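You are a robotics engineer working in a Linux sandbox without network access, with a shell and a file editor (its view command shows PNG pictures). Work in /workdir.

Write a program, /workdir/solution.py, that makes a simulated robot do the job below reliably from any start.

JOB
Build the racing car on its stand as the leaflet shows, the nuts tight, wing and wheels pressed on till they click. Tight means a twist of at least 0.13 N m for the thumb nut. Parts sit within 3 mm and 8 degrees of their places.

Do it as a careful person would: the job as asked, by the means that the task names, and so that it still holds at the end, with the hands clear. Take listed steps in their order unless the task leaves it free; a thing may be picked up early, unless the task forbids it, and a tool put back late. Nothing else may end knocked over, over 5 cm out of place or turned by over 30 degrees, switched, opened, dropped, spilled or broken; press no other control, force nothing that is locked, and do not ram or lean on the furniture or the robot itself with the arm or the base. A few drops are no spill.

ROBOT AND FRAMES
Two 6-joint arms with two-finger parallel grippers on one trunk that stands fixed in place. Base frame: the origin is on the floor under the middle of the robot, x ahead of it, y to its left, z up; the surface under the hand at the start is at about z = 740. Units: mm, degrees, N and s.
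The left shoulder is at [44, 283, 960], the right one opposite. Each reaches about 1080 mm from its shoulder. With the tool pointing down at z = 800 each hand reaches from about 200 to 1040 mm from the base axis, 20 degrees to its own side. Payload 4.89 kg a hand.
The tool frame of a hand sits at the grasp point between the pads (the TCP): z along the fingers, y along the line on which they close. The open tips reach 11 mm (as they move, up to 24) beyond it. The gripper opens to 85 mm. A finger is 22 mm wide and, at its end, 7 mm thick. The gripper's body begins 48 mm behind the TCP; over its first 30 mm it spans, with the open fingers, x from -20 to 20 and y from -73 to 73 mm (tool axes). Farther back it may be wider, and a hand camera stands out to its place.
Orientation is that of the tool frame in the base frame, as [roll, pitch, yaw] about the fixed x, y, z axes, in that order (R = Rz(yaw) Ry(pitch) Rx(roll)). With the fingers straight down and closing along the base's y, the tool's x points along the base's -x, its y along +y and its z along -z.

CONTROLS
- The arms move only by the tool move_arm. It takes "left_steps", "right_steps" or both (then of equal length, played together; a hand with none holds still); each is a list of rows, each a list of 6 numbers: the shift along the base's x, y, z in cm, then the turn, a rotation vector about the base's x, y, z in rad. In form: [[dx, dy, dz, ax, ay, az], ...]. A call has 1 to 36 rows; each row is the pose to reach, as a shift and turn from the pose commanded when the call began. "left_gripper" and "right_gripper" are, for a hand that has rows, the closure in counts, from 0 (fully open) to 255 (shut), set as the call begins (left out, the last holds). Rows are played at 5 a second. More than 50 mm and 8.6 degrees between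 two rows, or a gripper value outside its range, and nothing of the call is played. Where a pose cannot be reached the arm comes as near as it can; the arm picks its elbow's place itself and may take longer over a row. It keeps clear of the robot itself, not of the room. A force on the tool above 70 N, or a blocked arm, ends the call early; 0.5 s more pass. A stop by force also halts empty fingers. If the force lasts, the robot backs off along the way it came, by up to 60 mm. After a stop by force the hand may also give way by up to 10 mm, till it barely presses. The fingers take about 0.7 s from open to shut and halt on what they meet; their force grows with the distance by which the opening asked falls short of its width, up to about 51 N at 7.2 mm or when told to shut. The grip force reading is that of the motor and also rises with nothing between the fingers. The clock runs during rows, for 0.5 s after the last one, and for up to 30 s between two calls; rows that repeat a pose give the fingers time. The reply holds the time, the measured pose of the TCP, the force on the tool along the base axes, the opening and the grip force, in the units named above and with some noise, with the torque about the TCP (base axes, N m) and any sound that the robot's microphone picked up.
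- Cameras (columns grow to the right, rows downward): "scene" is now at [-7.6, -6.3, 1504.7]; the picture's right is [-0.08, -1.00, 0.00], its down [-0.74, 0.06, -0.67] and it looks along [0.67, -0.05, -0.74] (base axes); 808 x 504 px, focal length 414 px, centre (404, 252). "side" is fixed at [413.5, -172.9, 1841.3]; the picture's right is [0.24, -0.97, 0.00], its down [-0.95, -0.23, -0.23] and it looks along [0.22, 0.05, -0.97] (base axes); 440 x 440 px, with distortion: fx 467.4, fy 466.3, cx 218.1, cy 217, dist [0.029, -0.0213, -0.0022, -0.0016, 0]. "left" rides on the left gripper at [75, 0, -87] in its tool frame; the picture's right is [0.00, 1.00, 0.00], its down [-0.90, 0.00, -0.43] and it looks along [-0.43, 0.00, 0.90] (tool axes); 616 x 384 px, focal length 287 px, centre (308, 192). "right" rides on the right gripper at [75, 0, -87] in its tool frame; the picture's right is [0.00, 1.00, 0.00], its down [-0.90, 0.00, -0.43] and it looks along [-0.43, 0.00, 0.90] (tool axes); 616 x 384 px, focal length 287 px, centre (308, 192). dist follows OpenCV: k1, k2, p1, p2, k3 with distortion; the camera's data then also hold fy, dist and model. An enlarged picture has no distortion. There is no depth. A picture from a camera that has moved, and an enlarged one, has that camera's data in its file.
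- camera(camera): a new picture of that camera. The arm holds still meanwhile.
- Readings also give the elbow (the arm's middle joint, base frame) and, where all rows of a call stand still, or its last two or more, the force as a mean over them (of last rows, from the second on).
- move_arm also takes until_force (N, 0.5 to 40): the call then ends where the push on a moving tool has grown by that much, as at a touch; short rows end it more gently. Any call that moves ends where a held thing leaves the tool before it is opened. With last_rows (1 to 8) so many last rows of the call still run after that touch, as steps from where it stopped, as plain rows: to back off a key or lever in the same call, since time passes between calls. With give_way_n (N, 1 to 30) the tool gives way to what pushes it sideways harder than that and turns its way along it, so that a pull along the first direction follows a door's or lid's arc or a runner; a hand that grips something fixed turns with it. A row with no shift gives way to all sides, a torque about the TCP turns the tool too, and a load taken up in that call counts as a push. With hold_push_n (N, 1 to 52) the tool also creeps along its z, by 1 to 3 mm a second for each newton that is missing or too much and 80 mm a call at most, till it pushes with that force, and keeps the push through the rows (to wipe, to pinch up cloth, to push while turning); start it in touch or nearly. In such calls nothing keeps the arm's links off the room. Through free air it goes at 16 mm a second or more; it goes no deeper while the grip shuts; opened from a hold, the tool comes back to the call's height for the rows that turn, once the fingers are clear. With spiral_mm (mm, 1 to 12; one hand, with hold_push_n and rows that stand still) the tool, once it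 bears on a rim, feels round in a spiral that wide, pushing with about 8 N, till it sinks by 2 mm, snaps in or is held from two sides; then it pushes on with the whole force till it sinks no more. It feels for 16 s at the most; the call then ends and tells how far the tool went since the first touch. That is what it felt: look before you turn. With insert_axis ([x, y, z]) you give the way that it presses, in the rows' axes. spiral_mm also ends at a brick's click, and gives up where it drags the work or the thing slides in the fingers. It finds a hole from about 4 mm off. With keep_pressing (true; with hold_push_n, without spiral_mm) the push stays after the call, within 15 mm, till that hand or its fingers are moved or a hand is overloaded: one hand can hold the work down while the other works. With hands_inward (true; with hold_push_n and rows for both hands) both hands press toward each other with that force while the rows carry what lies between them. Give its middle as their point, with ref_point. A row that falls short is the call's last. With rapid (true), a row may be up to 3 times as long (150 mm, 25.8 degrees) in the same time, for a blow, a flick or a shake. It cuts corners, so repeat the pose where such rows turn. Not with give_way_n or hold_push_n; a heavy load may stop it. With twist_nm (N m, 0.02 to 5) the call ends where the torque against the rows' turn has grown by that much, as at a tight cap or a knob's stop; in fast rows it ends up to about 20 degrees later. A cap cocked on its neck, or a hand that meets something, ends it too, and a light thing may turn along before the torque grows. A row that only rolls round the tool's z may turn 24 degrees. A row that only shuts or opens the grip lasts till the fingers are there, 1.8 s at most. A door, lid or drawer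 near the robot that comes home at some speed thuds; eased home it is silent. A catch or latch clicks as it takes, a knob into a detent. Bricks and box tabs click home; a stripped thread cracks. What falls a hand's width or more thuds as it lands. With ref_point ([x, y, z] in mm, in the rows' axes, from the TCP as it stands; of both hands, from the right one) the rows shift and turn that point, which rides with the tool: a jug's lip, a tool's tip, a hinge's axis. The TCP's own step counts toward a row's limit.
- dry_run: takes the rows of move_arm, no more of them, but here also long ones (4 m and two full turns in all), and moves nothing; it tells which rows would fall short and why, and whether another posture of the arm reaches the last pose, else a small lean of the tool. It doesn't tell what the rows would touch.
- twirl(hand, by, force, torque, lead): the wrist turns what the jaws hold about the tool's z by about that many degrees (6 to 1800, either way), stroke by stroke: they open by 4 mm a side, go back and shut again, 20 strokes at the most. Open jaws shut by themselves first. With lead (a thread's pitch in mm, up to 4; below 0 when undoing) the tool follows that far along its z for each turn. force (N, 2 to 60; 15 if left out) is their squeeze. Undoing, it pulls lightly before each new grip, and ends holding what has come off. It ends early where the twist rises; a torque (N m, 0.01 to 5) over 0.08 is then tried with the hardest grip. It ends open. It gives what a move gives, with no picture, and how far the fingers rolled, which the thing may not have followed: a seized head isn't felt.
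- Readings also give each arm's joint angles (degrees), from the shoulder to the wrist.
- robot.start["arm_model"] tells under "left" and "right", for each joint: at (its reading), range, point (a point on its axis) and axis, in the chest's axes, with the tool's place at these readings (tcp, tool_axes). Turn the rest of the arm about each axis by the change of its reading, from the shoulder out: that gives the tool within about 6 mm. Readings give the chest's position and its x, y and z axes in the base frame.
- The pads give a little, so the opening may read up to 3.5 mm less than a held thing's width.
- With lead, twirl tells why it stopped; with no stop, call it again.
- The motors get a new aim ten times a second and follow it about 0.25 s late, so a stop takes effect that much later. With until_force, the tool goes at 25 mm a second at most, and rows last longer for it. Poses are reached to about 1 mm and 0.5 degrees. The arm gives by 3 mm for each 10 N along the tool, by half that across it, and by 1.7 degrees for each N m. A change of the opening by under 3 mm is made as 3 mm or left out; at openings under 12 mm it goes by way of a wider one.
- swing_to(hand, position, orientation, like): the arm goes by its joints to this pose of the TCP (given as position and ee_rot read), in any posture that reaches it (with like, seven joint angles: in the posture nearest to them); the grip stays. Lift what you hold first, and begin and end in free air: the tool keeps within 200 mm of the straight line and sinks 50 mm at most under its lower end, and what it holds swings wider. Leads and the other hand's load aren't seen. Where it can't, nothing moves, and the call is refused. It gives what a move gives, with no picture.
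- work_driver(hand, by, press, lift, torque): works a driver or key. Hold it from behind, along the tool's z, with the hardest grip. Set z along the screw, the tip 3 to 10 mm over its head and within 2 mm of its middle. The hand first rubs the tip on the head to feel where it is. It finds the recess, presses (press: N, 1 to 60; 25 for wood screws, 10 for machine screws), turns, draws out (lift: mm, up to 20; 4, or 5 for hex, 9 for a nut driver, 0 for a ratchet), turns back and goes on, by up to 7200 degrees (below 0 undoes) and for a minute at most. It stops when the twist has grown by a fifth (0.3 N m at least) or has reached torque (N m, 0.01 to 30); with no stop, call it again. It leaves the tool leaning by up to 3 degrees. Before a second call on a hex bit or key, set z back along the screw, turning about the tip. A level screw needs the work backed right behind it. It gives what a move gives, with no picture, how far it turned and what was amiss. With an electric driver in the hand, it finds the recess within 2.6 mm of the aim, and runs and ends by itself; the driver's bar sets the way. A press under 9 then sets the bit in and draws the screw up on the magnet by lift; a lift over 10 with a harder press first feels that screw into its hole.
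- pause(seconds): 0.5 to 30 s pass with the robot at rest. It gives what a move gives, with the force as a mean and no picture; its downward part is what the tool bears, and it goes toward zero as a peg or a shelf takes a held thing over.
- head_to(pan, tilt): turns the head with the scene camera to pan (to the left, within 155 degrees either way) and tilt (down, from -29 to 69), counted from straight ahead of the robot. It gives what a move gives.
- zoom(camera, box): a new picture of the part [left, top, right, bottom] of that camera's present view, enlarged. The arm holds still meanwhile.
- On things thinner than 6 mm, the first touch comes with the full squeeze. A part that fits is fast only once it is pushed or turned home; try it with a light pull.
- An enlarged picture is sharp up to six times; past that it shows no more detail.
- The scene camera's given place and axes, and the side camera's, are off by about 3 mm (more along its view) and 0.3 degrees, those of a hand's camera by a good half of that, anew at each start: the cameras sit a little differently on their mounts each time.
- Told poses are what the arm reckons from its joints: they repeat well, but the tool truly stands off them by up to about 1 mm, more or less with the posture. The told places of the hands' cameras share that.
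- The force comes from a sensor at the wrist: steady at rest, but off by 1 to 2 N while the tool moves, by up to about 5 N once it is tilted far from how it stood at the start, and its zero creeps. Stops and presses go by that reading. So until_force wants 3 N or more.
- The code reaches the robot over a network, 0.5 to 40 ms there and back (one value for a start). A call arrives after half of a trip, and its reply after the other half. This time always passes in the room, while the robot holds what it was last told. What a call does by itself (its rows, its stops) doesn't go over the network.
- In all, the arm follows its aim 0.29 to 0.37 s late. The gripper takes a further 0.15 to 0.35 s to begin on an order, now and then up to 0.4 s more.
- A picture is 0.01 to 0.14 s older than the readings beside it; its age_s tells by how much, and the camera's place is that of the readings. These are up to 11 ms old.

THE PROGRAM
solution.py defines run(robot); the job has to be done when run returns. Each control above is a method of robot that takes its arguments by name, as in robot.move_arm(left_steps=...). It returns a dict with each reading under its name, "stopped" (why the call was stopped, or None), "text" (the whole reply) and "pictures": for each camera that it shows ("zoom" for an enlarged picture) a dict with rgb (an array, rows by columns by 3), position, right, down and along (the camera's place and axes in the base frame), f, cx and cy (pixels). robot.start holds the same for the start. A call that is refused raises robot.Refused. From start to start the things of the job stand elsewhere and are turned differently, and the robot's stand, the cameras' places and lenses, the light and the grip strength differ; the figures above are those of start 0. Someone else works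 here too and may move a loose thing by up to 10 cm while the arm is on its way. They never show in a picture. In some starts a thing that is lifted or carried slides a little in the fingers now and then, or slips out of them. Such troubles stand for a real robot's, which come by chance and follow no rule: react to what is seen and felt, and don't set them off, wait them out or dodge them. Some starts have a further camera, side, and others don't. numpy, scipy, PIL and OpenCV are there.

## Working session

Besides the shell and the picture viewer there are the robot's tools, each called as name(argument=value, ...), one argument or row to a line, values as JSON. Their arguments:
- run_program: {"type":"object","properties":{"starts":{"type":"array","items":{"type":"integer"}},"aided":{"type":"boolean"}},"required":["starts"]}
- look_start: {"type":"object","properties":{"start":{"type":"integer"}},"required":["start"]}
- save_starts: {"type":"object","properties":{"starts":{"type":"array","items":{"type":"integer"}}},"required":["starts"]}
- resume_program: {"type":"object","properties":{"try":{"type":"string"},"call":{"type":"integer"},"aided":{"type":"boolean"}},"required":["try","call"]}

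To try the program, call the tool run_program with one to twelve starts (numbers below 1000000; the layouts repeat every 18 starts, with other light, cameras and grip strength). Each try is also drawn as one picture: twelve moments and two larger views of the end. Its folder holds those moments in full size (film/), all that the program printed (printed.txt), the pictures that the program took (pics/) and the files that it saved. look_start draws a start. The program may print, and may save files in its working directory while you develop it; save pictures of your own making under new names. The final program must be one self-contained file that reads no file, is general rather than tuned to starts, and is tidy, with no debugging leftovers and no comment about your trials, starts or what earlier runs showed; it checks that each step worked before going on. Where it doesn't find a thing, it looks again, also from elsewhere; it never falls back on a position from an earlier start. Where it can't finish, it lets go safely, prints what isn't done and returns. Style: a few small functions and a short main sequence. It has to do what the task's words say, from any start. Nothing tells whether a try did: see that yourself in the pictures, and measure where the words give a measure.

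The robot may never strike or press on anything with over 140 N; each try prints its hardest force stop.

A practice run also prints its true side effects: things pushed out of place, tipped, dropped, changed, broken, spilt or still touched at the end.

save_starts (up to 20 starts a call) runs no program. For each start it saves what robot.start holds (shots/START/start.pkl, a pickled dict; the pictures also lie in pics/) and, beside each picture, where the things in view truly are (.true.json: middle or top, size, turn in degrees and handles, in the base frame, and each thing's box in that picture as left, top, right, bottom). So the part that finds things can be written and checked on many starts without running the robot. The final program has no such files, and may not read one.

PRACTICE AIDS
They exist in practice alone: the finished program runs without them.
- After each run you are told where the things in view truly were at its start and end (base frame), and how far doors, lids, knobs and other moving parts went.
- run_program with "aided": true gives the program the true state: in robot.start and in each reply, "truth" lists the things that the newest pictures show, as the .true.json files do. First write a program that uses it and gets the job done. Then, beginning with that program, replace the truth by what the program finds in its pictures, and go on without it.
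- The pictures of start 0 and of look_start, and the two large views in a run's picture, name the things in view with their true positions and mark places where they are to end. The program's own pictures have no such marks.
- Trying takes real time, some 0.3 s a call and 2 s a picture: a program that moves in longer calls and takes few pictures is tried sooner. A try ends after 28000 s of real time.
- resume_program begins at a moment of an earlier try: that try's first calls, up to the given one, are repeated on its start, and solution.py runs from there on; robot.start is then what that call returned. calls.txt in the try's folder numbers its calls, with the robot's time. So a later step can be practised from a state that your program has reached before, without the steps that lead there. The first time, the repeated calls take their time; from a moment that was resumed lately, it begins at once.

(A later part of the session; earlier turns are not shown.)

```bash
cd /workdir; cat src/h_steps.py; cat dev/wrap.py dev/build.py dev/t_flip.py
```

```text
# ---------------------------------------------------------------- taking and putting

def lies_as_known(bench, hand, thing):
    """Takes a last look before a grasp and corrects the thing's pose; False if it has moved or gone."""
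    kind = thing.kind
    view, = hand.look(around(thing.middle, kind.model.reach + 15))
    view = view.behind(bench.blockers(thing))
    if len(view.visible(kind.model, thing.pose)) < 0.4 * len(view.behind([]).visible(kind.model, thing.pose)):
        return True
    score, pose = verdict([view], kind.model, kind.colour, thing.pose)
    distance, angle = apart(pose, thing.pose)
    if score < 0.94 * kind.plain or distance > 3.5 or angle > 6:
        return False
    thing.pose = pose
    return True


def pick(bench, thing, grasp):
    """Takes a thing and draws it clear."""
    hand, planned = grasp.hand, thing.pose
    bench.handled.add(thing.kind)
    travel(bench, hand, grasp.way_out, grasp.width + 8)
    thing.sure = lies_as_known(bench, hand, thing)
    if not thing.sure:
        raise Trouble(f"the {thing.kind.name} is no longer where it was")
    motion = thing.pose @ inverse(planned)
    hand.way_out, hand.width = motion @ grasp.way_out, grasp.width
    hand.move(hand.way_out)
    blocked = hand.feel(motion @ grasp.tool, 6, 4)
    if not blocked:
        hand.grip(0)
    if blocked or not hand.holds():
        thing.sure = False
        hand.grip(grasp.width + 8)
        raise Trouble(f"the fingers missed the {thing.kind.name}")
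    bench.fixtures += thing.holder()
    bench.loose = [other for other in bench.loose if other is not thing]
    hand.load, hand.hold = thing, grasp.hold @ shift(*(inverse(motion @ grasp.tool) @ hand.pose)[:3, 3] * (1, 0, 1))
    hand.draw_back()


def let_go(bench, hand):
    """Opens the fingers a little and draws them back."""
    hand.load.pose, opening = hand.carried().pose, max(hand.opening, hand.width + 4)
    leave = way_out(hand, hand.aim, opening, bench.obstacles(hand))
    hand.load, hand.way_out = None, shift(z=55) @ hand.aim if leave is None else leave
    hand.grip(opening)
    hand.draw_back()


def put_down(bench, hand, goal):
    """Stands the hand's load on the table."""
    thing = hand.load
    travel(bench, hand, shift(z=30) @ goal @ hand.hold)
    sight_load(hand, hand.look(None))
    hand.way_out = hand.aim
    hand.move(shift(z=5) @ goal @ hand.hold)
    hand.feel(shift(z=-1.5) @ goal @ hand.hold, 3, 1)
    bench.leave(thing)
    let_go(bench, hand)
    thing.pose = goal


def plan_move(bench, thing):
    """A grasp that takes a thing to a free spot on the table, the right way up or nearer to that; or None."""
    kind = thing.kind
    rests = sorted((rest for rest, _ in kind.rests[bool(kind.holder):]), key=kind.tumbled)
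    better = [rest for rest in rests if kind.tumbled(rest) < kind.tumbled(thing.pose) - 30]
    ways = [way for rest in better for way in (rest, *kind.leaning(rest))]
    same = max(rests, key=lambda rest: max((rest @ twin)[2, :3] @ thing.pose[2, :3] for twin in kind.twins))
    goals = chain(free_spots(bench, kind, ways, 16) if ways else [], free_spots(bench, kind, [same], 32))
    return plan_grasp(bench, thing, goals, [hand for hand in bench.hands if not hand.load])


def set_aside(bench, thing):
    """Moves a thing to a free spot; returns False if it cannot be got at."""
    for hand in bench.hands:
        park(bench, hand)
    grasp = plan_move(bench, thing)
    if grasp:
        pick(bench, thing, grasp)
        put_down(bench, grasp.hand, grasp.goal)
    return bool(grasp)


def fetch(bench, kind, seat):
    """Takes a part in a grip with which it can go into its seat; returns the hand and the seat, turned to suit."""
    hands = [hand for hand in bench.hands if not hand.load and (kind is not wheel or hand.sign * seat[1, 3] > 0)]
    for _ in range(4):
        things = sorted(search(bench, kind), key=lambda thing: -hands[0].sign * thing.middle[1])
        for thing in things:
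            if grasp := plan_grasp(bench, thing, [bench.place(kind, seat)], hands, seated=True):
                pick(bench, thing, grasp)
                return grasp.hand, inverse(bench.car.pose) @ grasp.goal
        neighbours = [other for other in bench.loose if other not in things and not other.holder()
                      and collide(other.kind.model, other.pose, kind.model, things[0].pose, 45)]
        if not any(set_aside(bench, thing) for thing in (*things, *neighbours)):
            break
    raise Trouble(f"the {kind.name} cannot be got at")


def off_seat(bench, hand, seat):
    """How far the hand's load stands out of its seat, and its offset to the side."""
    kind = hand.load.kind
    offset = (inverse(bench.place(kind, seat)) @ hand.carried().pose)[:3, 3]
    return -offset @ kind.inward, offset - offset @ kind.inward * np.array(kind.inward)


def insert(bench, hand, seat):
    """Leads the hand's load into its seat. Where it meets the rim, it feels round the spot at which it got deepest."""
    kind = hand.load.kind
    way, across = bench.place(kind, seat)[:3, :3] @ kind.inward, np.linalg.svd([kind.inward])[2][1:].T
    travel(bench, hand, outward(kind, bench.place(kind, seat), kind.travel + 12) @ hand.hold)
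    hand.way_out = hand.aim
    centre, least, misses = np.zeros(3), kind.travel, 0
    for _ in range(30):
        sight_car(bench, hand, None, around(hand.carried().middle, kind.model.reach + 12))
        if bench.strapped() and bench.misplaced(25, 2.5):
            raise Trouble("the car stands askew")
        hand.idle_force = hand.force
        aside = centre + 0.35 * np.sqrt(misses) * across @ (np.cos(2.4 * misses), np.sin(2.4 * misses))
        hand.bring(outward(kind, bench.place(kind, seat), kind.travel + 2.5) @ shift(*aside))
        hand.feel(shift(*way * (off_seat(bench, hand, seat)[0] - kind.short + 0.3)) @ hand.aim, kind.push, 1)
        left, aside = off_seat(bench, hand, seat)
        if left < kind.short + 2:
            return
        centre, least, misses = (aside, left, 0) if left < least - 0.4 else (centre, least, misses + 1)
        hand.move(shift(*way * (left - kind.travel - 8)) @ hand.aim, 4)
    raise Trouble(f"the {kind.name} does not go in")


# ---------------------------------------------------------------- fastening

def screw_down(bench, hand, seat):
    """Turns the nut that the hand holds down its stud; returns whether it got tight."""
    upright, rolled = shift(z=1.5) @ bench.car.pose @ seat @ hand.hold, 0
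    for _ in range(9):
        reply = bench.robot.twirl(hand=hand.side, by=720, force=15, torque=0.22, lead=0.7)
        hand.read(reply)
        hand.aim, rolled = hand.pose, rolled + reply["fingers rolled"]
        if reply["stopped"] and "twist" not in reply["stopped"]:
            break
        if reply["stopped"] and rolled > 1400:
            return True
        play(bench.robot, {hand: [upright] * 2})
    return False


def brace(bench, helper, kind, seat):
    """Sets a hand's shut fingers on the car to hold it down against a push on this seat; returns the way they push.

    The front gearbox balances a push on the wing. The strap's rib keeps the car between the cheeks of its stand, which
    take a push on a wheel.
    """
    lean = turn("x", -22 * helper.sign)
    if kind is wing:
        spot = shift(-97, 0, 67.4) @ lean @ DOWN @ shift(0, -7.5 * helper.sign)
    else:
        spot = shift(-14 - 0.16 * seat[0, 3], 24, 79.5) @ lean @ turn("z", -90 * helper.sign) @ DOWN @ shift(-10)
    touch = bench.car.pose @ spot @ shift(z=-tip(0))
    way = -UP if kind is wing else touch[:3, 2]
    travel(bench, helper, shift(*-60 * way) @ touch, 0)
    helper.way_out = helper.aim
    if helper.feel(shift(*-6 * way) @ touch, 5, 4):
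        raise Trouble(f"the {helper.side} hand met something over the car")
    helper.look()
    helper.idle_force = helper.force
    helper.feel(shift(*0.5 * way) @ touch, 3, 1)
    return way


def push_with(bench, ways, force):
    """Moves both hands by as much as their arms give, so that each pushes along its way with this force alone."""
    paths = {}
    for hand, way in ways.items():
        lacking, along = force * way + hand.force - hand.idle_force, hand.aim[:3, 2]
        step = 0.15 * (lacking + along * (along @ lacking))
        paths[hand] = [shift(*step - way * max(step @ way - 2, 0)) @ hand.aim] * 3
    play(bench.robot, paths)


def press_home(bench, hand, seat):
    """Presses the hand's load on till it clicks, while the other hand pushes as hard to keep the car on its stand."""
    kind, helper = hand.load.kind, bench.other(hand)
    ways = {hand: (bench.car.pose @ seat)[:3, :3] @ kind.inward, helper: brace(bench, helper, kind, seat)}
    helper.clicked, starts = False, {each: each.pose for each in ways}
    for force in (4, 4, 5, *range(6, 58, 3)):
        push_with(bench, ways, force)
        strayed = any(apart(each.pose, starts[each])[0] > 9 for each in ways)
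        if helper.clicked or strayed:
            break
    home = helper.clicked or not strayed and off_seat(bench, hand, seat)[0] < 2
    for share in (1, 0.5, *[0] * 8):
        push_with(bench, ways, share * force * (not strayed))
        if all(np.linalg.norm(each.force - each.idle_force) < 2.2 for each in ways):
            break
    helper.move(shift(*-5 * ways[helper]) @ helper.aim, 3)
    if not home:
        raise Trouble(f"the {kind.name} does not click home")


def sits(bench, kind, seat, hand=None):
    """Whether a part is seen in its seat, from where the hand is or else from the best viewpoint."""
    thing, first_look = Thing(kind, bench.car.pose @ seat), hand is not None
    if not first_look:
        hand, tool = viewpoint(bench, thing)
        travel(bench, hand, tool, WIDEST)
    view = sight_car(bench, hand, None, around(thing.middle, kind.model.reach + 15))[1]
    view = view.behind(shape for shape in bench.blockers() if shape[0] is not kind.model)
    score, pose = verdict([view], kind.model, kind.colour, bench.car.pose @ seat, (0.5, 0.5, 3, 3, 3, 2))
    distance, angle = apart(pose, bench.car.pose @ seat)
    good = score > (0.4 if first_look else 0.3) and distance < 3 and angle < 6
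    return good or first_look and sits(bench, kind, seat)


def fit(bench, kind, seat):
    """Does one step of the leaflet, as far as it is still to do, and checks it."""
    hand, tight = None, True
    if not bench.occupied(seat):
        if bench.strapped() and bench.misplaced(12, 1.6):
            straighten(bench)
        hand, seat = fetch(bench, kind, seat)
        insert(bench, hand, seat)
        if kind.snaps:
            press_home(bench, hand, seat)
        if kind is nut:
            tight = screw_down(bench, hand, seat)
        bench.fitted.append((kind, seat))
        let_go(bench, hand)
        bench.other(hand).draw_back()
    if not sits(bench, *bench.fitted[-1], hand):
        bench.fitted.pop()
        raise Trouble(f"the {kind.name} does not sit in its place")
    if not tight:
        raise Hopeless("the thumb nut does not get tight")


def straighten(bench):
    """Sets the car back by its strap's rib to where it stood, if the work has shifted it."""
    hand, hold = bench.hands[1], shift(-14, 24, 71 + tip(11.6)) @ DOWN
    for _ in range(5):
        travel(bench, hand, shift(z=60) @ bench.car.pose @ hold, 22)
        sight_car(bench, hand, None)
        if not bench.misplaced(1.2, 1.2):
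            return
        hand.way_out = hand.aim
        if not hand.feel(bench.car.pose @ hold, 5, 4):
            hand.grip(0)
            lift = shift(z=4 * bench.misplaced(np.inf, 1.2))
            hand.move(lift @ hand.aim, 1)
            hand.move(lift @ bench.stand @ hold, 1)
            hand.move(bench.stand @ hold, 1)
            bench.car.pose, hand.way_out = bench.stand, shift(z=60) @ hand.aim
            hand.grip(22)
        hand.draw_back()
    raise Trouble("the car does not sit straight on its stand")


def recover(bench):
    """After a mishap, brings both hands clear and empty."""
    for hand in bench.hands:
        if hand.load and not hand.holds():
            hand.load.pose = shift(*(hand.carried().middle - hand.load.middle)[:2]) @ hand.load.pose
            bench.leave(hand.load)
            hand.load = None
        elif hand.load:
            bench.tried.append((hand.load.kind, hand))
    for hand in sorted(bench.hands, key=lambda hand: hand.load is not None):
        hand.draw_back()
        if hand.load:
            kind = hand.load.kind
            spots = free_spots(bench, kind, [rest for rest, _ in kind.rests[bool(kind.holder):]], 16)
            goals = (arrival(hand, kind, hand.hold, hand.width, spot, bench.obstacles(hand), False) for spot in spots)
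            goal = next((goal for goal in goals if goal is not None), None)
            if goal is None:
                raise Trouble(f"there is no room to put the {kind.name} down")
            put_down(bench, hand, goal)


def persist(bench, job, *details):
    """Does a job, and after a mishap tidies up and begins it again."""
    for attempt in range(8):
        try:
            if attempt:
                recover(bench)
            return job(bench, *details)
        except (Trouble, bench.robot.Refused) as trouble:
            reason = str(trouble)
            print(f"Setback: {reason}.")
    raise Hopeless(reason)


def crowding(bench):
    """The loose things under the car's place or right beside it."""
    return [thing for thing in bench.loose
            if collide(thing.kind.model, thing.pose, CHASSIS, shift(z=-40) @ bench.stand, 20)]


def clear_stand(bench):
    """Finds all parts, and lifts the chassis off if some lie so far under it that no hand gets at them."""
    inspect(bench)
    if bench.car.holder():
        complete = survey(bench, 4)
        for hand in bench.hands:
            park(bench, hand)
        if complete and all(plan_move(bench, thing) for thing in crowding(bench)):
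            return
        if not set_aside(bench, bench.car):
            raise Trouble("the chassis cannot be lifted")
    survey(bench)
    while any(set_aside(bench, thing) for thing in crowding(bench)):
        inspect(bench)


def seat_chassis(bench):
    """Puts the chassis on its stand, unless it is there."""
    inspect(bench)
    if not bench.misplaced(5, 1.5):
        return
    grasp = plan_grasp(bench, bench.car, [bench.stand], bench.hands, seated=True)
    if not grasp:
        raise Trouble("the chassis cannot be got at")
    pick(bench, bench.car, grasp)
    insert(bench, grasp.hand, np.eye(4))
    let_go(bench, grasp.hand)
    sight_car(bench, grasp.hand, None)


def stand_back(bench):
    recover(bench)
    for hand in bench.hands:
        park(bench, hand)


def run(robot):
    bench, steps = Bench(robot), list(STEPS)
    try:
        persist(bench, find_car)
        persist(bench, clear_stand)
        persist(bench, seat_chassis)
        while steps:
            persist(bench, fit, *steps[0])
            steps.pop(0)
        persist(bench, straighten)
        print("The car is built.")
    except Hopeless as reason:
        print(f"Stopped because {reason}. Not done: {', '.join(kind.name for kind, _ in steps) or 'centring the car'}.")
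    with suppress(Hopeless):
        persist(bench, stand_back)


# ================================================================ practice-only logging
import pickle as _pk, time as _tm, traceback as _tb, os as _os, sys as _sys
np.set_printoptions(suppress=True, linewidth=200, precision=2)
_TN = {'finned controller': controller, 'small receiver': receiver, 'steering servo': servo, 'car motor': motor, 'car battery': battery, 'battery strap': strap,
       'thumb nut': nut, 'aerial tube': aerial, 'rear wing': wing, 'front bumper': bumper, 'racing wheel': wheel, 'car chassis': chassis}
class _Spy:
    def __init__(s, robot, replay=()):
        s._on = 0; s.r, s.log, s.replay, s.t, s.truth, s.Refused = robot, [], list(replay), 0, None, robot.Refused
        s.start = s.replay.pop(0)[2] if s.replay else robot.start
        s.log.append(('start', {}, s._pack(s.start)))
        if replay: s.start = s._unpack(s.start)
    def _pack(s, r):
        r = dict(r); r['pictures'] = {k: dict(p, rgb=p['rgb'] if isinstance(p['rgb'], bytes) else cv2.imencode('.png', p['rgb'], [16, 1])[1].tobytes()) for k, p in (r.get('pictures') or {}).items()}
        return r
    def _unpack(s, r):
        return dict(r, pictures={k: dict(p, rgb=cv2.imdecode(np.frombuffer(p['rgb'], np.uint8), 1)) for k, p in r['pictures'].items()})
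    def __getattr__(s, name):
        def call(**a):
            if s.replay:
                n, a0, r = s.replay.pop(0)
                if n != name: raise SystemExit(f'replay diverged at call {len(s.log)}: {n} vs {name}')
                s.log.append((n, a0, r)); r = s._unpack(r)
            else:
                r = getattr(s.r, name)(**a); s.log.append((name, a, s._pack(r if name in ('camera', 'zoom') else dict(r, pictures={}))))
            s.t = r.get('t', s.t)
            if name in ('camera', 'zoom'): s.truth = r.get('truth')
            _T = {t['name']: t['centre'] for t in r.get('truth') or []}
            if 'front bumper' in _T and 'car chassis' in _T and getattr(s, '_on', 0) == 1 and _T['front bumper'][2] - _T['car chassis'][2] > -17.5 and abs(_T['front bumper'][1] - _T['car chassis'][1]) > 3.5:
                s._on = 2; _p('JUMP', _T['front bumper'], _T['car chassis'])
            odd = [l for l in r['text'].split('\n') if l and not l.startswith(('left', 'right', 'chest', 'head', 't:'))] if name not in ('camera', 'zoom') else []
            odd = [l[:110] for l in odd if 'changed by as much' not in l and not l.startswith('strokes')]
            if odd: _p('   !', name, odd)
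            return r
        return call
_S = None
_out = None
def _p(*a): print(f'[{len(_S.log) - 1} {_S.t:.0f}s]', *a, flush=True, file=_out)
def _six(T): return np.r_[T[:3, 3], np.degrees(Rotation.from_matrix(T[:3, :3]).as_rotvec())]
def _xyh(T): return np.r_[T[:3, 3], heading(T)].round(1)
def _true(kind, point):
    c = [t for t in _S.truth or [] if _TN.get(t['name']) is kind]
    if not c: return ''
    t = min(c, key=lambda t: np.linalg.norm(t['centre'] - point)); return f"true-est {(t['centre'] - point).round(1)} yaw {t.get('yaw')} tilt {t.get('tilt')}"
def _hook(name, after=None, before=None):
    f = globals()[name]
    def g(*a, **k):
        t0 = _tm.process_time(); b = before(*a, **k) if before else None
        r = f(*a, **k)
        if after: after(r, b, _tm.process_time() - t0, *a, **k)
        return r
    globals()[name] = g
_last = {}
def _keep(n): return lambda r, *a, **k: _last.__setitem__(n, r)
_hook('verdict', _keep('verdict')); _hook('recognise', _keep('recognise')); _hook('measure', lambda r, b, t, views, model, *a: model is CHASSIS and _last.__setitem__('carshare', r[1]))
_lean = lambda T: round(np.degrees(np.arccos(min(1, -T[2, 2]))))
_hook('find_car', lambda r, b, t, bench: _p('car', _xyh(bench.stand), 'leaflet y', (inverse(bench.stand) @ bench.fixtures[1][1])[1, 3].round(), [_six(inverse(CAMERA) @ h.mount) for h in bench.hands]))
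_hook('spot', lambda r, b, t, bench, views, kind, rests: _p('spot', kind.name, [_xyh(x.pose).round().tolist() for x in bench.loose[b:]], f'{t:.1f}s'), lambda bench, *a: len(bench.loose))
_hook('confirm', lambda r, b, t, bench, thing: _p('confirm', thing.kind.name, round(thing.kind.tumbled(thing.pose)), thing.sure, f"{_last['recognise'][0]:.2f}", _xyh(thing.pose), 'moved', np.round(apart(b, thing.pose), 1), _true(thing.kind, thing.middle)), lambda bench, thing: thing.pose)
_hook('lies_as_known', lambda r, b, t, bench, hand, thing: _p('last look', thing.kind.name, r, f"{_last['verdict'][0]:.2f}", np.round(apart(b, _last['verdict'][1]), 1), _true(thing.kind, thing.middle)), lambda bench, hand, thing: _last.__setitem__('verdict', (-1, thing.pose)) or thing.pose)
_hook('plan_grasp', lambda r, b, t, bench, thing, goals, hands, seated=False: _p('plan', thing.kind.name, 'seat' if seated else 'aside', r and (r.hand.side, _lean(r.tool), _lean(r.goal @ r.hold), apply(r.hold, (0, 0, tip(r.width))).round(1), _xyh(r.goal).round()), f'{t:.1f}s'))
_hook('pick', lambda r, b, t, bench, thing, grasp: _p('picked', thing.kind.name, grasp.hand.opening))
_hook('sight_load', lambda r, b, t, hand, views: _p('  hold', f'{r:.2f}', _six(inverse(shift(z=tip(hand.width) - 5)) @ inverse(hand.hold) @ b @ shift(z=tip(hand.width) - 5))), lambda hand, views: hand.hold)
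_hook('sight_car', lambda r, b, t, bench, hand, *f: _p('  car', hand.side, _six(inverse(bench.stand) @ bench.car.pose), f"{_last.get('carshare', 0):.2f}"))
_hook('sits', lambda r, b, t, bench, kind, seat, hand=None: _p('SEAT', kind.name, r, len(_S.log) - b, f"{_last['verdict'][0]:.2f}", _six(inverse(bench.car.pose @ seat) @ _last['verdict'][1]).round(1), _true(kind, apply(bench.car.pose @ seat, kind.model.middle))), lambda *a: len(_S.log))
_hook('off_seat', lambda r, b, t, *a: _sys._getframe(2).f_code.co_name == 'insert' and r[0] < a[1].load.kind.travel + 1.6 and _p('  left', round(r[0], 2), r[1]))
def _bump(r, b, t, bench, hand, *f):
    if any(k is bumper for k, _ in bench.fitted):
        _S._on = _S._on or 1; seat = bench.car.pose @ shift(-128, 0, 43)
        vs = [v.behind(s for s in v.blockers if s[0] is not BUMPER) for v in r]; n = sum(len(v.visible(BUMPER, seat)) for v in vs)
        if n > 150:
            p, share = measure(vs, BUMPER, seat, (1, 1, .3, .1, .1, 1.5)); _p('  bump', n, f'{share:.2f}', _six(inverse(seat) @ p)[[0, 1, 5]])
_hook('sight_car', _bump)
_feel = Hand.feel
def _feel2(h, goal, force, step):
    r = _feel(h, goal, force, step)
    if _sys._getframe(1).f_code.co_name != 'insert' and (r or step < 2): _p('  feel', r, 'goal-pose', gap(h.pose, goal)[0], 'F', h.force)
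    return r
Hand.feel = _feel2
_play = play
def play(robot, paths, *a, **k):
    r = _play(robot, paths, *a, **k)
    if len(paths) > 1 and _sys._getframe(2).f_locals.get('force', 0) in (5, 15, 30, 45, 57) or 'snap' in r['text'] and len(paths) > 1: _p('  sq', *[f'{h.side[0]} {h.pose[:3, 3]} F{h.force - h.idle_force}' for h in paths])
    return r
_print = print
def print(*a, **k):
    if 'file' not in k and str(a[0]).startswith(('Setback', 'Stopped')):
        _p('TROUBLE', a[0], [f.name for f in _tb.extract_tb(_sys.exc_info()[2]) if f.name != 'g'][1:])
    _print(*a, **k)

def _names(): return {id(v): k for k, v in globals().items() if isinstance(v, (Model, Kind)) and not k.startswith('_')}
def _dump(b):
    n = _names(); cam = lambda c: (dict(c.first, rgb=np.zeros_like(c.first['rgb'])), c.gains)
    return dict(eye=b.eye, car=b.car.pose, stand=b.stand, fixtures=[(n[id(m)], p) for m, p in b.fixtures], loose=[(n[id(t.kind)], t.pose, t.sure) for t in b.loose],
                fitted=[(n[id(k)], s) for k, s in b.fitted], head=cam(b.head), hands=[(h.mount, h.aim, h.pose, h.opening, cam(h.camera)) for h in b.hands])
def _load(b, d):
    g = globals()
    b.eye, b.car, b.stand = d['eye'], Thing(chassis, d['car'], True), d['stand']
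    b.fixtures = [(g[m], p) for m, p in d['fixtures']]; b.loose = [Thing(g[k], p, s) for k, p, s in d['loose']]; b.fitted = [(g[k], s) for k, s in d['fitted']]
    b.head.first, b.head.gains = d['head']
    for h, (h.mount, h.aim, h.pose, h.opening, (h.camera.first, h.camera.gains)) in zip(b.hands, d['hands']): pass
_states = {}
def _save(r, b, t, bench, *a):
    _states[len(_S.log) - 1] = _dump(bench); _p('STATE', len(bench.fitted))
_hook('fit', _save); _hook('seat_chassis', _save)
_run = run
REPLAY = None
STATE = None
def run(robot):
    global _S, _out, find_car, clear_stand, seat_chassis, STEPS
    if not type(robot).__name__ == 'Off': _out = open('log.txt', 'w')
    _S = _Spy(robot, _pk.load(open(REPLAY[0], 'rb'))[:REPLAY[1] + 1] if REPLAY else ())
    if STATE:
        state = _pk.load(open(f'/workdir/runs/{STATE[0]}/states.pkl', 'rb'))[STATE[1]]
        if not REPLAY:
            whole = _pk.load(open(f'/workdir/runs/{STATE[0]}/log.pkl', 'rb'))
            _S.start = _S._unpack(whole[0][2]); _S.log = whole[:1] + [(n, a, dict(r, pictures={})) for n, a, r in whole[1:STATE[1] + 1]]
        else:
            _S.log += [(n, a, r) for n, a, r in _S.replay[:STATE[1]]]; _S.replay = _S.replay[STATE[1]:]
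        _states[STATE[1]] = state
        find_car, clear_stand, seat_chassis, STEPS = lambda bench: _load(bench, state), lambda bench: None, lambda bench: None, STEPS[len(state['fitted']):]
    t0 = _tm.time()
    try: _run(_S)
    except SystemExit as e: _p("exit", e)
    except BaseException: _p(_tb.format_exc()); print(_tb.format_exc()[-300:])
    finally:
        _p('END real', round(_tm.time() - t0), 'cpu', round(_tm.process_time()))
        if not type(robot).__name__ == 'Off': _pk.dump(_S.log, open('log.pkl', 'wb')); _pk.dump(_states, open('states.pkl', 'wb'))
"""build.py [final | RUN CALL | -] [extra files]: concatenates src/*.py into solution.py (practice build unless 'final')"""
import sys, glob
args = sys.argv[1:] or ['-']
text = ''.join(open(f).read() for f in sorted(glob.glob('/workdir/src/?_*.py')))
if args[0] != 'final':
    wrap = open('/workdir/dev/wrap.py').read()
    if args[0] != '-':
        wrap = wrap.replace('STATE = None', f'STATE = ({args[0]!r}, {int(args[1])})'); args = args[1:]
    text += wrap + ''.join(open(f).read() for f in args[1:])
open('/workdir/solution.py', 'w').write(text); compile(text, 's', 'exec'); print('built', sys.argv[1:])
"""each kind in each rest on an empty table: chain of moves to the seat"""
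import sys; args=sys.argv[1:]; sys.argv=sys.argv[:1]
from t_plan import *
import lib
def fake_spots(bench,kind,ways,most):
    shapes, margin = bench.shapes() + [(CHASSIS, bench.stand)], 32
    places = sorted(product(range(-380, 40, 20), range(-320, 321, 20)), key=lambda p: np.hypot(p[0] + 150, 0.8 * p[1]))
    for way in ways:
        poses = (shift(*bench.stand[:2, 3] + place, TABLE) @ turn("z", yaw) @ way for place, yaw in product(places, (0, 90, -90, 180, 45, -45, 135, -135)))
        yield from islice(filter(lambda pose: not any(collide(kind.model, pose, *shape, margin) for shape in shapes), poses), most)
lib.free_spots=fake_spots
lean=lambda T:round(np.degrees(np.arccos(min(1,-T[2,2]))))
def settle(kind,pose):
    rest=max((r for r,_ in kind.rests[bool(kind.holder):]),key=lambda r:max((r@t)[2,:3]@pose[2,:3] for t in kind.twins))
    return rest
for kind in KINDS:
    if args and not any(a in kind.name for a in args): continue
    i=[k for k,_ in STEPS].index(kind); seat=STEPS[i][1]
    for ri,(rest,_) in enumerate(kind.rests):
        if ri==0: continue
        res=[]; t0=time.time()
        for (x,y),yaw in (((560,-200),20),((760,200),115)):
            b=bench_of(9); b.fitted=STEPS[:i]; t=Thing(kind,shift(x,y,740)@turn('z',yaw)@rest,True); b.loose=[t]; out=''
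            hands=[h for h in b.hands if kind is not wheel or h.sign*seat[1,3]>0]
            for step in range(5):
                if g:=plan_grasp(b,t,[b.car.pose@seat],hands,True): out+=f'OK{lean(g.tool)}/{lean(g.goal@g.hold)}'; break
                g=plan_move(b,t)
                if not g: out+='STUCK'; break
                low=apply(g.goal,kind.model.corners)[:,2].min()-740
                out+=f'{round(kind.tumbled(t.pose))}>{round(kind.tumbled(g.goal))}({lean(g.tool)}/{lean(g.goal@g.hold)}{f" h{low:.0f}" if low>1 else ""}) '
                if low>1:
                    better=[r for r,_ in kind.rests[bool(kind.holder):] if kind.tumbled(r)<kind.tumbled(t.pose)-30]
                    r=max(better,key=lambda r:max((r@tw)[2,:3]@g.goal[2,:3] for tw in kind.twins))
                    t.pose=shift(*g.goal[:2,3],740)@turn('z',heading(g.goal))@r
                else: t.pose=g.goal
            else: out+='LOOP'
            res.append(out)
        print(kind.name,ri,' || '.join(res),f'{time.time()-t0:.0f}s',flush=True)
```

```bash
cd /workdir/dev; cat lib.py; cat t_plan.py | head -40; cat lg.sh
```

```text
"""loads src files (letters) into this namespace + helpers for logged pictures"""
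import glob as _g, os as _o, pickle, sys, time
for _f in sorted(_g.glob('/workdir/src/?_*.py')): exec(compile(open(_f).read(),_f,'exec'))
np.set_printoptions(suppress=True,linewidth=170,precision=2)
def log(s): return pickle.load(open(sorted(_g.glob(f'/workdir/runs/0[01][019]_start{s}/log.pkl'))[-1],'rb'))
def overlay(view,things,gamma=.7,scale=1):
    im=np.ascontiguousarray((np.clip(view.rgb/255.,0,1)**gamma*255).astype(np.uint8)[...,::-1])
    if scale!=1: im=cv2.resize(im,None,fx=scale,fy=scale,interpolation=cv2.INTER_CUBIC if scale>1 else cv2.INTER_AREA)
    for model,pose in things:
        for u,v in (view.pixels(view.local(pose,view.visible(model,pose,3000)[:,:3]))+.5)*scale-.5: cv2.circle(im,(int(u*16),int(v*16)),9,(0,255,0),-1,cv2.LINE_AA,4)
    return im
def sheet(ims,cols,path='/tmp/a.png'):
    ims=list(ims); h=max(i.shape[0] for i in ims); w=max(i.shape[1] for i in ims); ims=[np.pad(i,((0,h-i.shape[0]),(0,w-i.shape[1]),(0,0))) for i in ims]
    while len(ims)%cols: ims.append(ims[0]*0)
    cv2.imwrite(path,np.vstack([np.hstack(ims[k:k+cols]) for k in range(0,len(ims),cols)]))
def six(T): return np.r_[T[:3,3],np.degrees(Rotation.from_matrix(T[:3,:3]).as_rotvec())]
def xyzh(T): return np.r_[T[:3,3],heading(T)]
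PAL=dict(wood=(90,130,160),yellow=(0,255,255),orange=(0,128,255),red=(0,0,255),pink=(200,100,255),purple=(200,0,140),blue=(255,60,0),green=(0,200,0),white=(255,255,255),grey=(130,130,130),dark=(0,0,0))
def classes(view):
    im=np.zeros((*view.rgb.shape[:2],3),np.uint8); im[:]=(200,200,0)
    for k,c in PAL.items(): im[coloured(view.rgb,k)]=c
    return im
TR={'finned controller':(CONTROLLER,'red',180,90,0),'small receiver':(RECEIVER,'yellow',360,90,0),'steering servo':(SERVO,'purple',360,90,3),'car motor':(MOTOR,'green',180,90,0),'car battery':(BATTERY,'blue',180,90,0),'battery strap':(STRAP,'orange',180,90,0),'thumb nut':(NUT,'yellow',10,0,0),'aerial tube':(AERIAL,'pink',10,0,0),'rear wing':(WING,'white',360,90,-6),'front bumper':(BUMPER,'grey',180,90,0),'racing wheel':(WHEEL,'dark',360,180,0)}
def truths(L):
    T=[]
    for p in L:
        for t in p['truth'] or []:
            if t['name'] in TR and not any(n==t['name'] and np.linalg.norm(P[:2,3]-t['centre'][:2])<15 for n,P in T):
                _,_,_,dy,dx=TR[t['name']]; z={'racing wheel':776,'aerial tube':748}.get(t['name'],740)
                T.append((t['name'],shift(*t['centre'][:2],z)@turn('z',t['yaw']+dy)@shift(dx)))
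    return T
from lib import *
class R:
    start=pickle.load(open('../shots/0/start.pkl','rb'))
K=dict(zip(TR,(controller,receiver,servo,motor,battery,strap,nut,aerial,wing,bumper,wheel)))
cal=pickle.load(open('cal2.pkl','rb'))
def bench_of(s):
    b=Bench(R); L=log(s); C=cal[s,'left'][0]; C=shift(round((C[0,3]-17)/50)*50+17,round((C[1,3]-10)/50)*50+10,740)
    v=b.head.view(L[0],np.eye(4)); t=L[0]; v.pose=shift(*t['position']); v.pose[:3,:3]=np.c_[t['right'],t['down'],t['along']]
    lf=likeness(v,LEAFLET,'white',[C],150)[0][1]
    b.stand=C; b.car=Thing(chassis,C,True); b.fixtures=[(STAND,C),(LEAFLET,C@shift(y=lf[1,3]-C[1,3]))]
    b.loose=[Thing(K[n],P,True) for n,P in truths(L)]
    return b
if __name__=='__main__':
  for s in map(int,sys.argv[1:]):
    b=bench_of(s); out=[]; t0=time.time()
    for kind,seats in STEPS:
        for seat in [seats]:
            hands=b.hands if kind is not wheel else [b.hands[int(seat[1,3]<0)]]
            T=[t for t in b.loose if t.kind is kind]; G=[(t,plan_grasp(b,t,[b.car.pose@seat],hands,True)) for t in T]
            ok=[(strain(g.hand,g.tool),i) for i,(t,g) in enumerate(G) if g]
            if ok:
                t,g=G[min(ok)[1]]; lean=lambda T:round(np.degrees(np.arccos(min(1,-T[2,2]))))
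                a,c=lean(g.tool),lean(g.goal@g.hold)
                if a or c: out.append(f'{kind.name}:{g.hand.side[0]}{a}/{c}')
            elif T:
                t=T[0]; g=plan_grasp(b,t,[shift(b.stand[0,3]-dx,b.stand[1,3]-20,740)@turn('z',y)@kind.rests[bool(kind.holder)][0] for y in(0,90,180,-90) for dx in(240,300)],b.hands)
                out.append(f'**{kind.name}:'+(f'move{g.hand.side[0]}{round(np.degrees(np.arccos(min(1,-g.tool[2,2]))))}' if g else 'BURIED'))
            else: continue
            b.loose.remove(t); b.fixtures+=t.holder(); b.fitted.append((kind,seat))
    print(s,b.stand[:2,3],' '.join(out),round(time.time()-t0),flush=True)
#!/bin/sh
# lg.sh [RUN]: short log
for d in $(ls -d /workdir/runs/${1:-$(ls /workdir/runs | tail -1 | cut -c1-3)}*); do echo "== $d"; grep -v 'spot\|confirm.*True\|  car\|  hold\|last look.*True\|picked\|  sq\|STATE\|  left\|  feel' $d/log.txt | cut -c1-${W:-190} | sed 's/  */ /g; s/array//g'; done
```

```bash
cd /workdir/dev; sed -i "s#sorted(_g.glob(f'/workdir/runs/0\[01\]\[019\]_start{s}/log.pkl'))\[-1\]#[f for r in ('009','010','011') for f in _g.glob(f'/workdir/runs/{r}_start{s}/log.pkl')][-1]#" lib.py; grep -n "def log" lib.py; python3 build.py -; OMP_NUM_THREADS=1 timeout 560 python3 t_flip.py
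```

```text
5:def log(s): return pickle.load(open([f for r in ('009','010','011') for f in _g.glob(f'/workdir/runs/{r}_start{s}/log.pkl')][-1],'rb'))
built ['-']
wheel 1 OK0/0 || 0>0(0/0) OK0/0 3s
wheel 2 90>0(45/47) OK0/0 || 90>0(45/47) OK0/0 59s
wheel 3 OK45/45 || OK30/60 4s
battery 1 90>30(0/60 h4) OK0/0 || 90>30(0/60 h4) OK0/0 4s
battery 2 OK60/30 || OK60/30 4s
strap 1 101>45(46/60 h4) OK15/15 || 101>45(46/60 h4) OK15/15 9s
strap 2 180>60(60/60 h4) OK15/15 || 180>60(60/60 h4) OK15/15 13s
wing 1 STUCK || STUCK 3s
wing 2 STUCK || STUCK 3s
wing 3 OK60/30 || OK60/30 0s
wing 4 STUCK || STUCK 4s
servo 1 90>0(45/45) OK0/0 || 90>90(0/0) 90>0(45/45) OK0/0 2s
servo 2 90>0(45/45) OK0/0 || 90>0(45/45) OK0/0 1s
servo 3 OK60/30 || OK60/30 1s
servo 4 OK49/30 || 79>0(34/45) OK0/0 2s
motor 1 90>0(60/30) OK0/0 || 90>0(30/60) OK0/0 15s
controller 1 OK60/30 || 90>0(30/60) OK0/0 2s
controller 2 OK60/30 || OK60/30 1s
controller 3 180>90(30/60) OK60/30 || 180>90(30/60) OK60/30 7s
aerial 1 STUCK || STUCK 12s
receiver 1 90>0(45/45) 0>0(0/0) OK0/0 || 90>0(30/60) OK0/0 3s
receiver 2 90>0(45/45) 0>0(0/0) OK0/0 || 90>0(45/45) 0>0(0/0) OK0/0 4s
receiver 3 OK60/30 || OK60/30 0s
receiver 4 90>0(45/45) 0>0(0/0) OK0/0 || 90>30(0/60 h4) 0>0(0/0) OK0/0 5s
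receiver 5 180>90(30/60) 90>0(45/45) OK30/30 || 180>90(30/60) 90>0(45/45) OK30/30 7s
thumb nut 1 90>30(15/45 h4) OK0/0 || 90>30(15/45 h4) OK0/0 10s
thumb nut 2 180>180(0/0) 180>180(0/0) 180>180(0/0) 180>180(0/0) 180>180(0/0) LOOP || 180>180(0/0) 180>180(0/0) 180>180(0/0) 180>180(0/0) 180>180(0/0) LOOP 47s
bumper 1 90>45(45/60 h4) OK0/0 || 90>45(45/60 h4) OK0/0 5s
```

run_program(
  starts=[36,43,50,53],
  aided=true,
)

```text
start 36: the program ran to its end; ended at 1541 s after 843 calls; force stops 0; side effects: none; picture: runs/045_start36/film.png
truly, at the start (base frame, mm): car battery middle [737.0, 77.0, 751.0], turned -44.0 degrees; finned controller middle [511.0, -32.0, 751.0], turned -139.0 degrees; small receiver middle [562.0, -220.0, 749.0], turned 13.0 degrees; steering servo middle [855.0, -392.0, 757.0], turned -2.0 degrees; car motor middle [815.0, -192.0, 753.0], turned -21.0 degrees; battery strap middle [582.0, 250.0, 747.0], turned -102.0 degrees; front bumper middle [683.0, -237.0, 748.0], turned -101.0 degrees; aerial tube middle [644.0, -340.0, 808.0], turned -109.0 degrees; racing wheel middle [511.0, 125.0, 776.0], turned 20.0 degrees; racing wheel middle [534.0, 61.0, 776.0], turned -160.0 degrees; racing wheel middle [590.0, 153.0, 776.0], turned 20.0 degrees; racing wheel middle [613.0, 89.0, 776.0], turned -160.0 degrees; thumb nut middle [759.0, -160.0, 746.0], turned 83.0 degrees; rear wing middle [775.0, -328.0, 750.0], turned -91.0 degrees; propeller duct middle [645.0, -492.0, 754.0], turned -90.0 degrees; aerial block middle [644.0, -340.0, 751.0], turned -109.0 degrees
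truly, at the end (base frame, mm): car battery middle [703.0, -65.0, 794.0], turned -90.0 degrees; finned controller middle [745.0, -114.0, 794.0], turned -90.0 degrees; small receiver middle [705.0, -115.0, 792.0], turned -90.0 degrees; steering servo middle [658.0, -115.0, 800.0], turned -90.0 degrees; car motor middle [787.0, -90.0, 798.0], turned -90.0 degrees; battery strap middle [703.0, -65.0, 812.0], turned -90.0 degrees; front bumper middle [683.0, -237.0, 748.0], turned -101.0 degrees; aerial tube middle [644.0, -340.0, 808.0], turned -109.0 degrees; racing wheel middle [511.0, 125.0, 776.0], turned 20.0 degrees; racing wheel middle [534.0, 61.0, 776.0], turned -160.0 degrees; racing wheel middle [590.0, 153.0, 776.0], turned 20.0 degrees; racing wheel middle [613.0, 89.0, 776.0], turned -160.0 degrees; thumb nut middle [644.0, -66.0, 815.0], turned 54.0 degrees; thumb nut middle [435.0, -49.0, 746.0], turned 144.0 degrees; rear wing middle [775.0, -328.0, 750.0], turned -91.0 degrees; brown mailer right front ear middle [548.0, 549.0, 741.0], turned to -0.0 degrees (shut 90.0, open 0.0)
truly, parts that move: brown mailer right front ear turns from 90 (shut) to 0 (open) degrees: -0 at the start, -0 to -0 on the way, -0 at the end; brown mailer front wall turns from 90 (shut) to 0 (open) degrees: 0 at the start, 0 to 0 on the way, 0 at the end
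Setback: the thumb nut is no longer where it was.
Setback: the thumb nut cannot be found.
Setback: the thumb nut cannot be found.
Setback: the thumb nut cannot be found.
Setback: the thumb nut cannot be found.
Setback: the thumb nut cannot be found.
Setback: the thumb nut cannot be found.
Setback: the thumb nut cannot be found.
Setback: the thumb nut cannot be found.
Stopped because the thumb nut cannot be found. Not done: thumb nut, aerial, wing, bumper, wheel, wheel, wheel, wheel.

start 43: the program ran to its end; ended at 1191 s after 589 calls; force stops 0; side effects: none; picture: runs/045_start43/film.png
truly, at the start (base frame, mm): car battery middle [623.0, 29.0, 751.0], turned -1.0 degrees; finned controller middle [748.0, -11.0, 751.0], turned 79.0 degrees; small receiver middle [692.0, -245.0, 749.0], turned -70.0 degrees; steering servo middle [623.0, -190.0, 757.0], turned -117.0 degrees; car motor middle [788.0, 48.0, 753.0], turned 155.0 degrees; battery strap middle [668.0, 240.0, 747.0], turned -179.0 degrees; front bumper middle [513.0, -70.0, 748.0], turned -16.0 degrees; aerial tube middle [624.0, -375.0, 808.0], turned -103.0 degrees; racing wheel middle [403.0, 89.0, 776.0], turned 25.0 degrees; racing wheel middle [432.0, 28.0, 776.0], turned -155.0 degrees; racing wheel middle [479.0, 125.0, 776.0], turned 25.0 degrees; racing wheel middle [508.0, 64.0, 776.0], turned -155.0 degrees; thumb nut middle [646.0, -298.0, 746.0], turned -85.0 degrees; thumb nut middle [524.0, -220.0, 746.0], turned 127.0 degrees; rear wing middle [781.0, -258.0, 750.0], turned -108.0 degrees; propeller duct middle [715.0, -492.0, 754.0], turned -90.0 degrees
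truly, at the end (base frame, mm): car battery middle [652.0, -66.0, 794.0], turned 90.0 degrees; finned controller middle [694.0, -115.0, 794.0], turned 90.0 degrees; small receiver middle [654.0, -115.0, 792.0], turned -90.0 degrees; steering servo middle [607.0, -116.0, 800.0], turned -90.0 degrees; car motor middle [737.0, -91.0, 797.0], turned 89.0 degrees; battery strap middle [652.0, -66.0, 812.0], turned -90.0 degrees; front bumper middle [538.0, -90.0, 791.0], turned 90.0 degrees; aerial tube middle [735.0, -128.0, 843.0], turned -86.0 degrees; racing wheel middle [567.0, -21.0, 796.0], turned 0.0 degrees; racing wheel middle [766.0, -160.0, 796.0], turned 180.0 degrees; racing wheel middle [767.0, -22.0, 796.0], turned 0.0 degrees; racing wheel middle [566.0, -159.0, 796.0], turned 180.0 degrees; thumb nut middle [712.0, -67.0, 815.0], turned -81.0 degrees; thumb nut middle [594.0, -66.0, 815.0], turned 129.0 degrees; rear wing middle [797.0, -91.0, 840.0], turned -90.0 degrees; brown mailer right front ear middle [498.0, 549.0, 741.0], turned to -0.0 degrees (shut 90.0, open 0.0)
truly, parts that move: brown mailer right front ear turns from 90 (shut) to 0 (open) degrees: -0 at the start, -0 to -0 on the way, -0 at the end
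The car is built.

start 50: the program ran to its end; ended at 1348 s after 704 calls; force stops 0; side effects: none; picture: runs/045_start50/film.png
truly, at the start (base frame, mm): car battery middle [431.0, 100.0, 751.0], turned 78.0 degrees; finned controller middle [670.0, -144.0, 751.0], turned 67.0 degrees; small receiver middle [717.0, -286.0, 749.0], turned -79.0 degrees; steering servo middle [830.0, -146.0, 757.0], turned -137.0 degrees; car motor middle [491.0, -78.0, 753.0], turned 100.0 degrees; battery strap middle [805.0, 114.0, 747.0], turned 89.0 degrees; front bumper middle [559.0, 35.0, 748.0], turned -163.0 degrees; aerial tube middle [791.0, -332.0, 808.0], turned -63.0 degrees; racing wheel middle [710.0, 249.0, 776.0], turned 8.0 degrees; racing wheel middle [719.0, 181.0, 776.0], turned -172.0 degrees; racing wheel middle [793.0, 260.0, 776.0], turned 8.0 degrees; racing wheel middle [802.0, 193.0, 776.0], turned -172.0 degrees; thumb nut middle [622.0, -111.0, 746.0], turned 124.0 degrees; thumb nut middle [666.0, -247.0, 746.0], turned 36.0 degrees; rear wing middle [955.0, -341.0, 750.0], turned 66.0 degrees; car chassis middle [714.0, -40.0, 811.0], turned -90.0 degrees
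truly, at the end (base frame, mm): car battery middle [704.0, -16.0, 794.0], turned 90.0 degrees; finned controller middle [746.0, -65.0, 794.0], turned 90.0 degrees; small receiver middle [706.0, -66.0, 792.0], turned -90.0 degrees; steering servo middle [659.0, -66.0, 800.0], turned -90.0 degrees; car motor middle [788.0, -40.0, 798.0], turned 90.0 degrees; battery strap middle [704.0, -17.0, 812.0], turned 90.0 degrees; front bumper middle [590.0, -40.0, 791.0], turned -90.0 degrees; aerial tube middle [787.0, -78.0, 843.0], turned -55.0 degrees; racing wheel middle [618.0, 28.0, 796.0], turned 0.0 degrees; racing wheel middle [818.0, -109.0, 796.0], turned 180.0 degrees; racing wheel middle [818.0, 28.0, 796.0], turned 0.0 degrees; racing wheel middle [618.0, -109.0, 796.0], turned -180.0 degrees; thumb nut middle [763.0, -16.0, 815.0], turned 60.0 degrees; thumb nut middle [645.0, -17.0, 815.0], turned 54.0 degrees; rear wing middle [848.0, -40.0, 840.0], turned -90.0 degrees; brown mailer right front ear middle [548.0, 599.0, 741.0], turned to -0.0 degrees (shut 90.0, open 0.0)
truly, parts that move: brown mailer right front ear turns from 90 (shut) to 0 (open) degrees: -0 at the start, -0 to -0 on the way, -0 at the end
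Setback: the aerial slipped out of the fingers.
The car is built.

start 53: the program ran to its end; ended at 1383 s after 665 calls; force stops 0; side effects: none; picture: runs/045_start53/film.png
truly, at the start (base frame, mm): car battery middle [769.0, 220.0, 751.0], turned 96.0 degrees; finned controller middle [463.0, -422.0, 751.0], turned 76.0 degrees; small receiver middle [541.0, -31.0, 749.0], turned -160.0 degrees; steering servo middle [491.0, -270.0, 757.0], turned -175.0 degrees; car motor middle [774.0, 68.0, 753.0], turned -127.0 degrees; battery strap middle [820.0, 154.0, 747.0], turned 79.0 degrees; front bumper middle [410.0, -110.0, 748.0], turned 99.0 degrees; aerial tube middle [631.0, -320.0, 808.0], turned -125.0 degrees; racing wheel middle [497.0, 154.0, 776.0], turned 26.0 degrees; racing wheel middle [526.0, 92.0, 776.0], turned -154.0 degrees; racing wheel middle [572.0, 190.0, 776.0], turned 26.0 degrees; racing wheel middle [602.0, 129.0, 776.0], turned -154.0 degrees; thumb nut middle [560.0, -129.0, 746.0], turned -165.0 degrees; thumb nut middle [767.0, -34.0, 746.0], turned -9.0 degrees; rear wing middle [723.0, -166.0, 750.0], turned 4.0 degrees; wheel board middle [548.0, 141.0, 746.0], turned -64.0 degrees
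truly, at the end (base frame, mm): car battery middle [653.0, -65.0, 794.0], turned 90.0 degrees; finned controller middle [695.0, -114.0, 794.0], turned 90.0 degrees; small receiver middle [655.0, -115.0, 792.0], turned -90.0 degrees; steering servo middle [608.0, -114.0, 800.0], turned -90.0 degrees; car motor middle [737.0, -90.0, 798.0], turned -90.0 degrees; battery strap middle [653.0, -65.0, 812.0], turned 90.0 degrees; front bumper middle [539.0, -91.0, 791.0], turned 91.0 degrees; aerial tube middle [736.0, -127.0, 843.0], turned -98.0 degrees; racing wheel middle [567.0, -21.0, 796.0], turned 0.0 degrees; racing wheel middle [767.0, -158.0, 796.0], turned -180.0 degrees; racing wheel middle [767.0, -21.0, 796.0], turned 0.0 degrees; racing wheel middle [567.0, -159.0, 796.0], turned -180.0 degrees; thumb nut middle [594.0, -66.0, 815.0], turned 111.0 degrees; thumb nut middle [712.0, -66.0, 815.0], turned -22.0 degrees; rear wing middle [797.0, -89.0, 840.0], turned -90.0 degrees; brown mailer right front ear middle [498.0, 549.0, 741.0], turned to -0.0 degrees (shut 90.0, open 0.0)
truly, parts that move: brown mailer right front ear turns from 90 (shut) to 0 (open) degrees: -0 at the start, -0 to -0 on the way, -0 at the end
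Setback: the thumb nut is no longer where it was.
Setback: the thumb nut slipped out of the fingers.
Setback: the thumb nut slipped out of the fingers.
The car is built.
```

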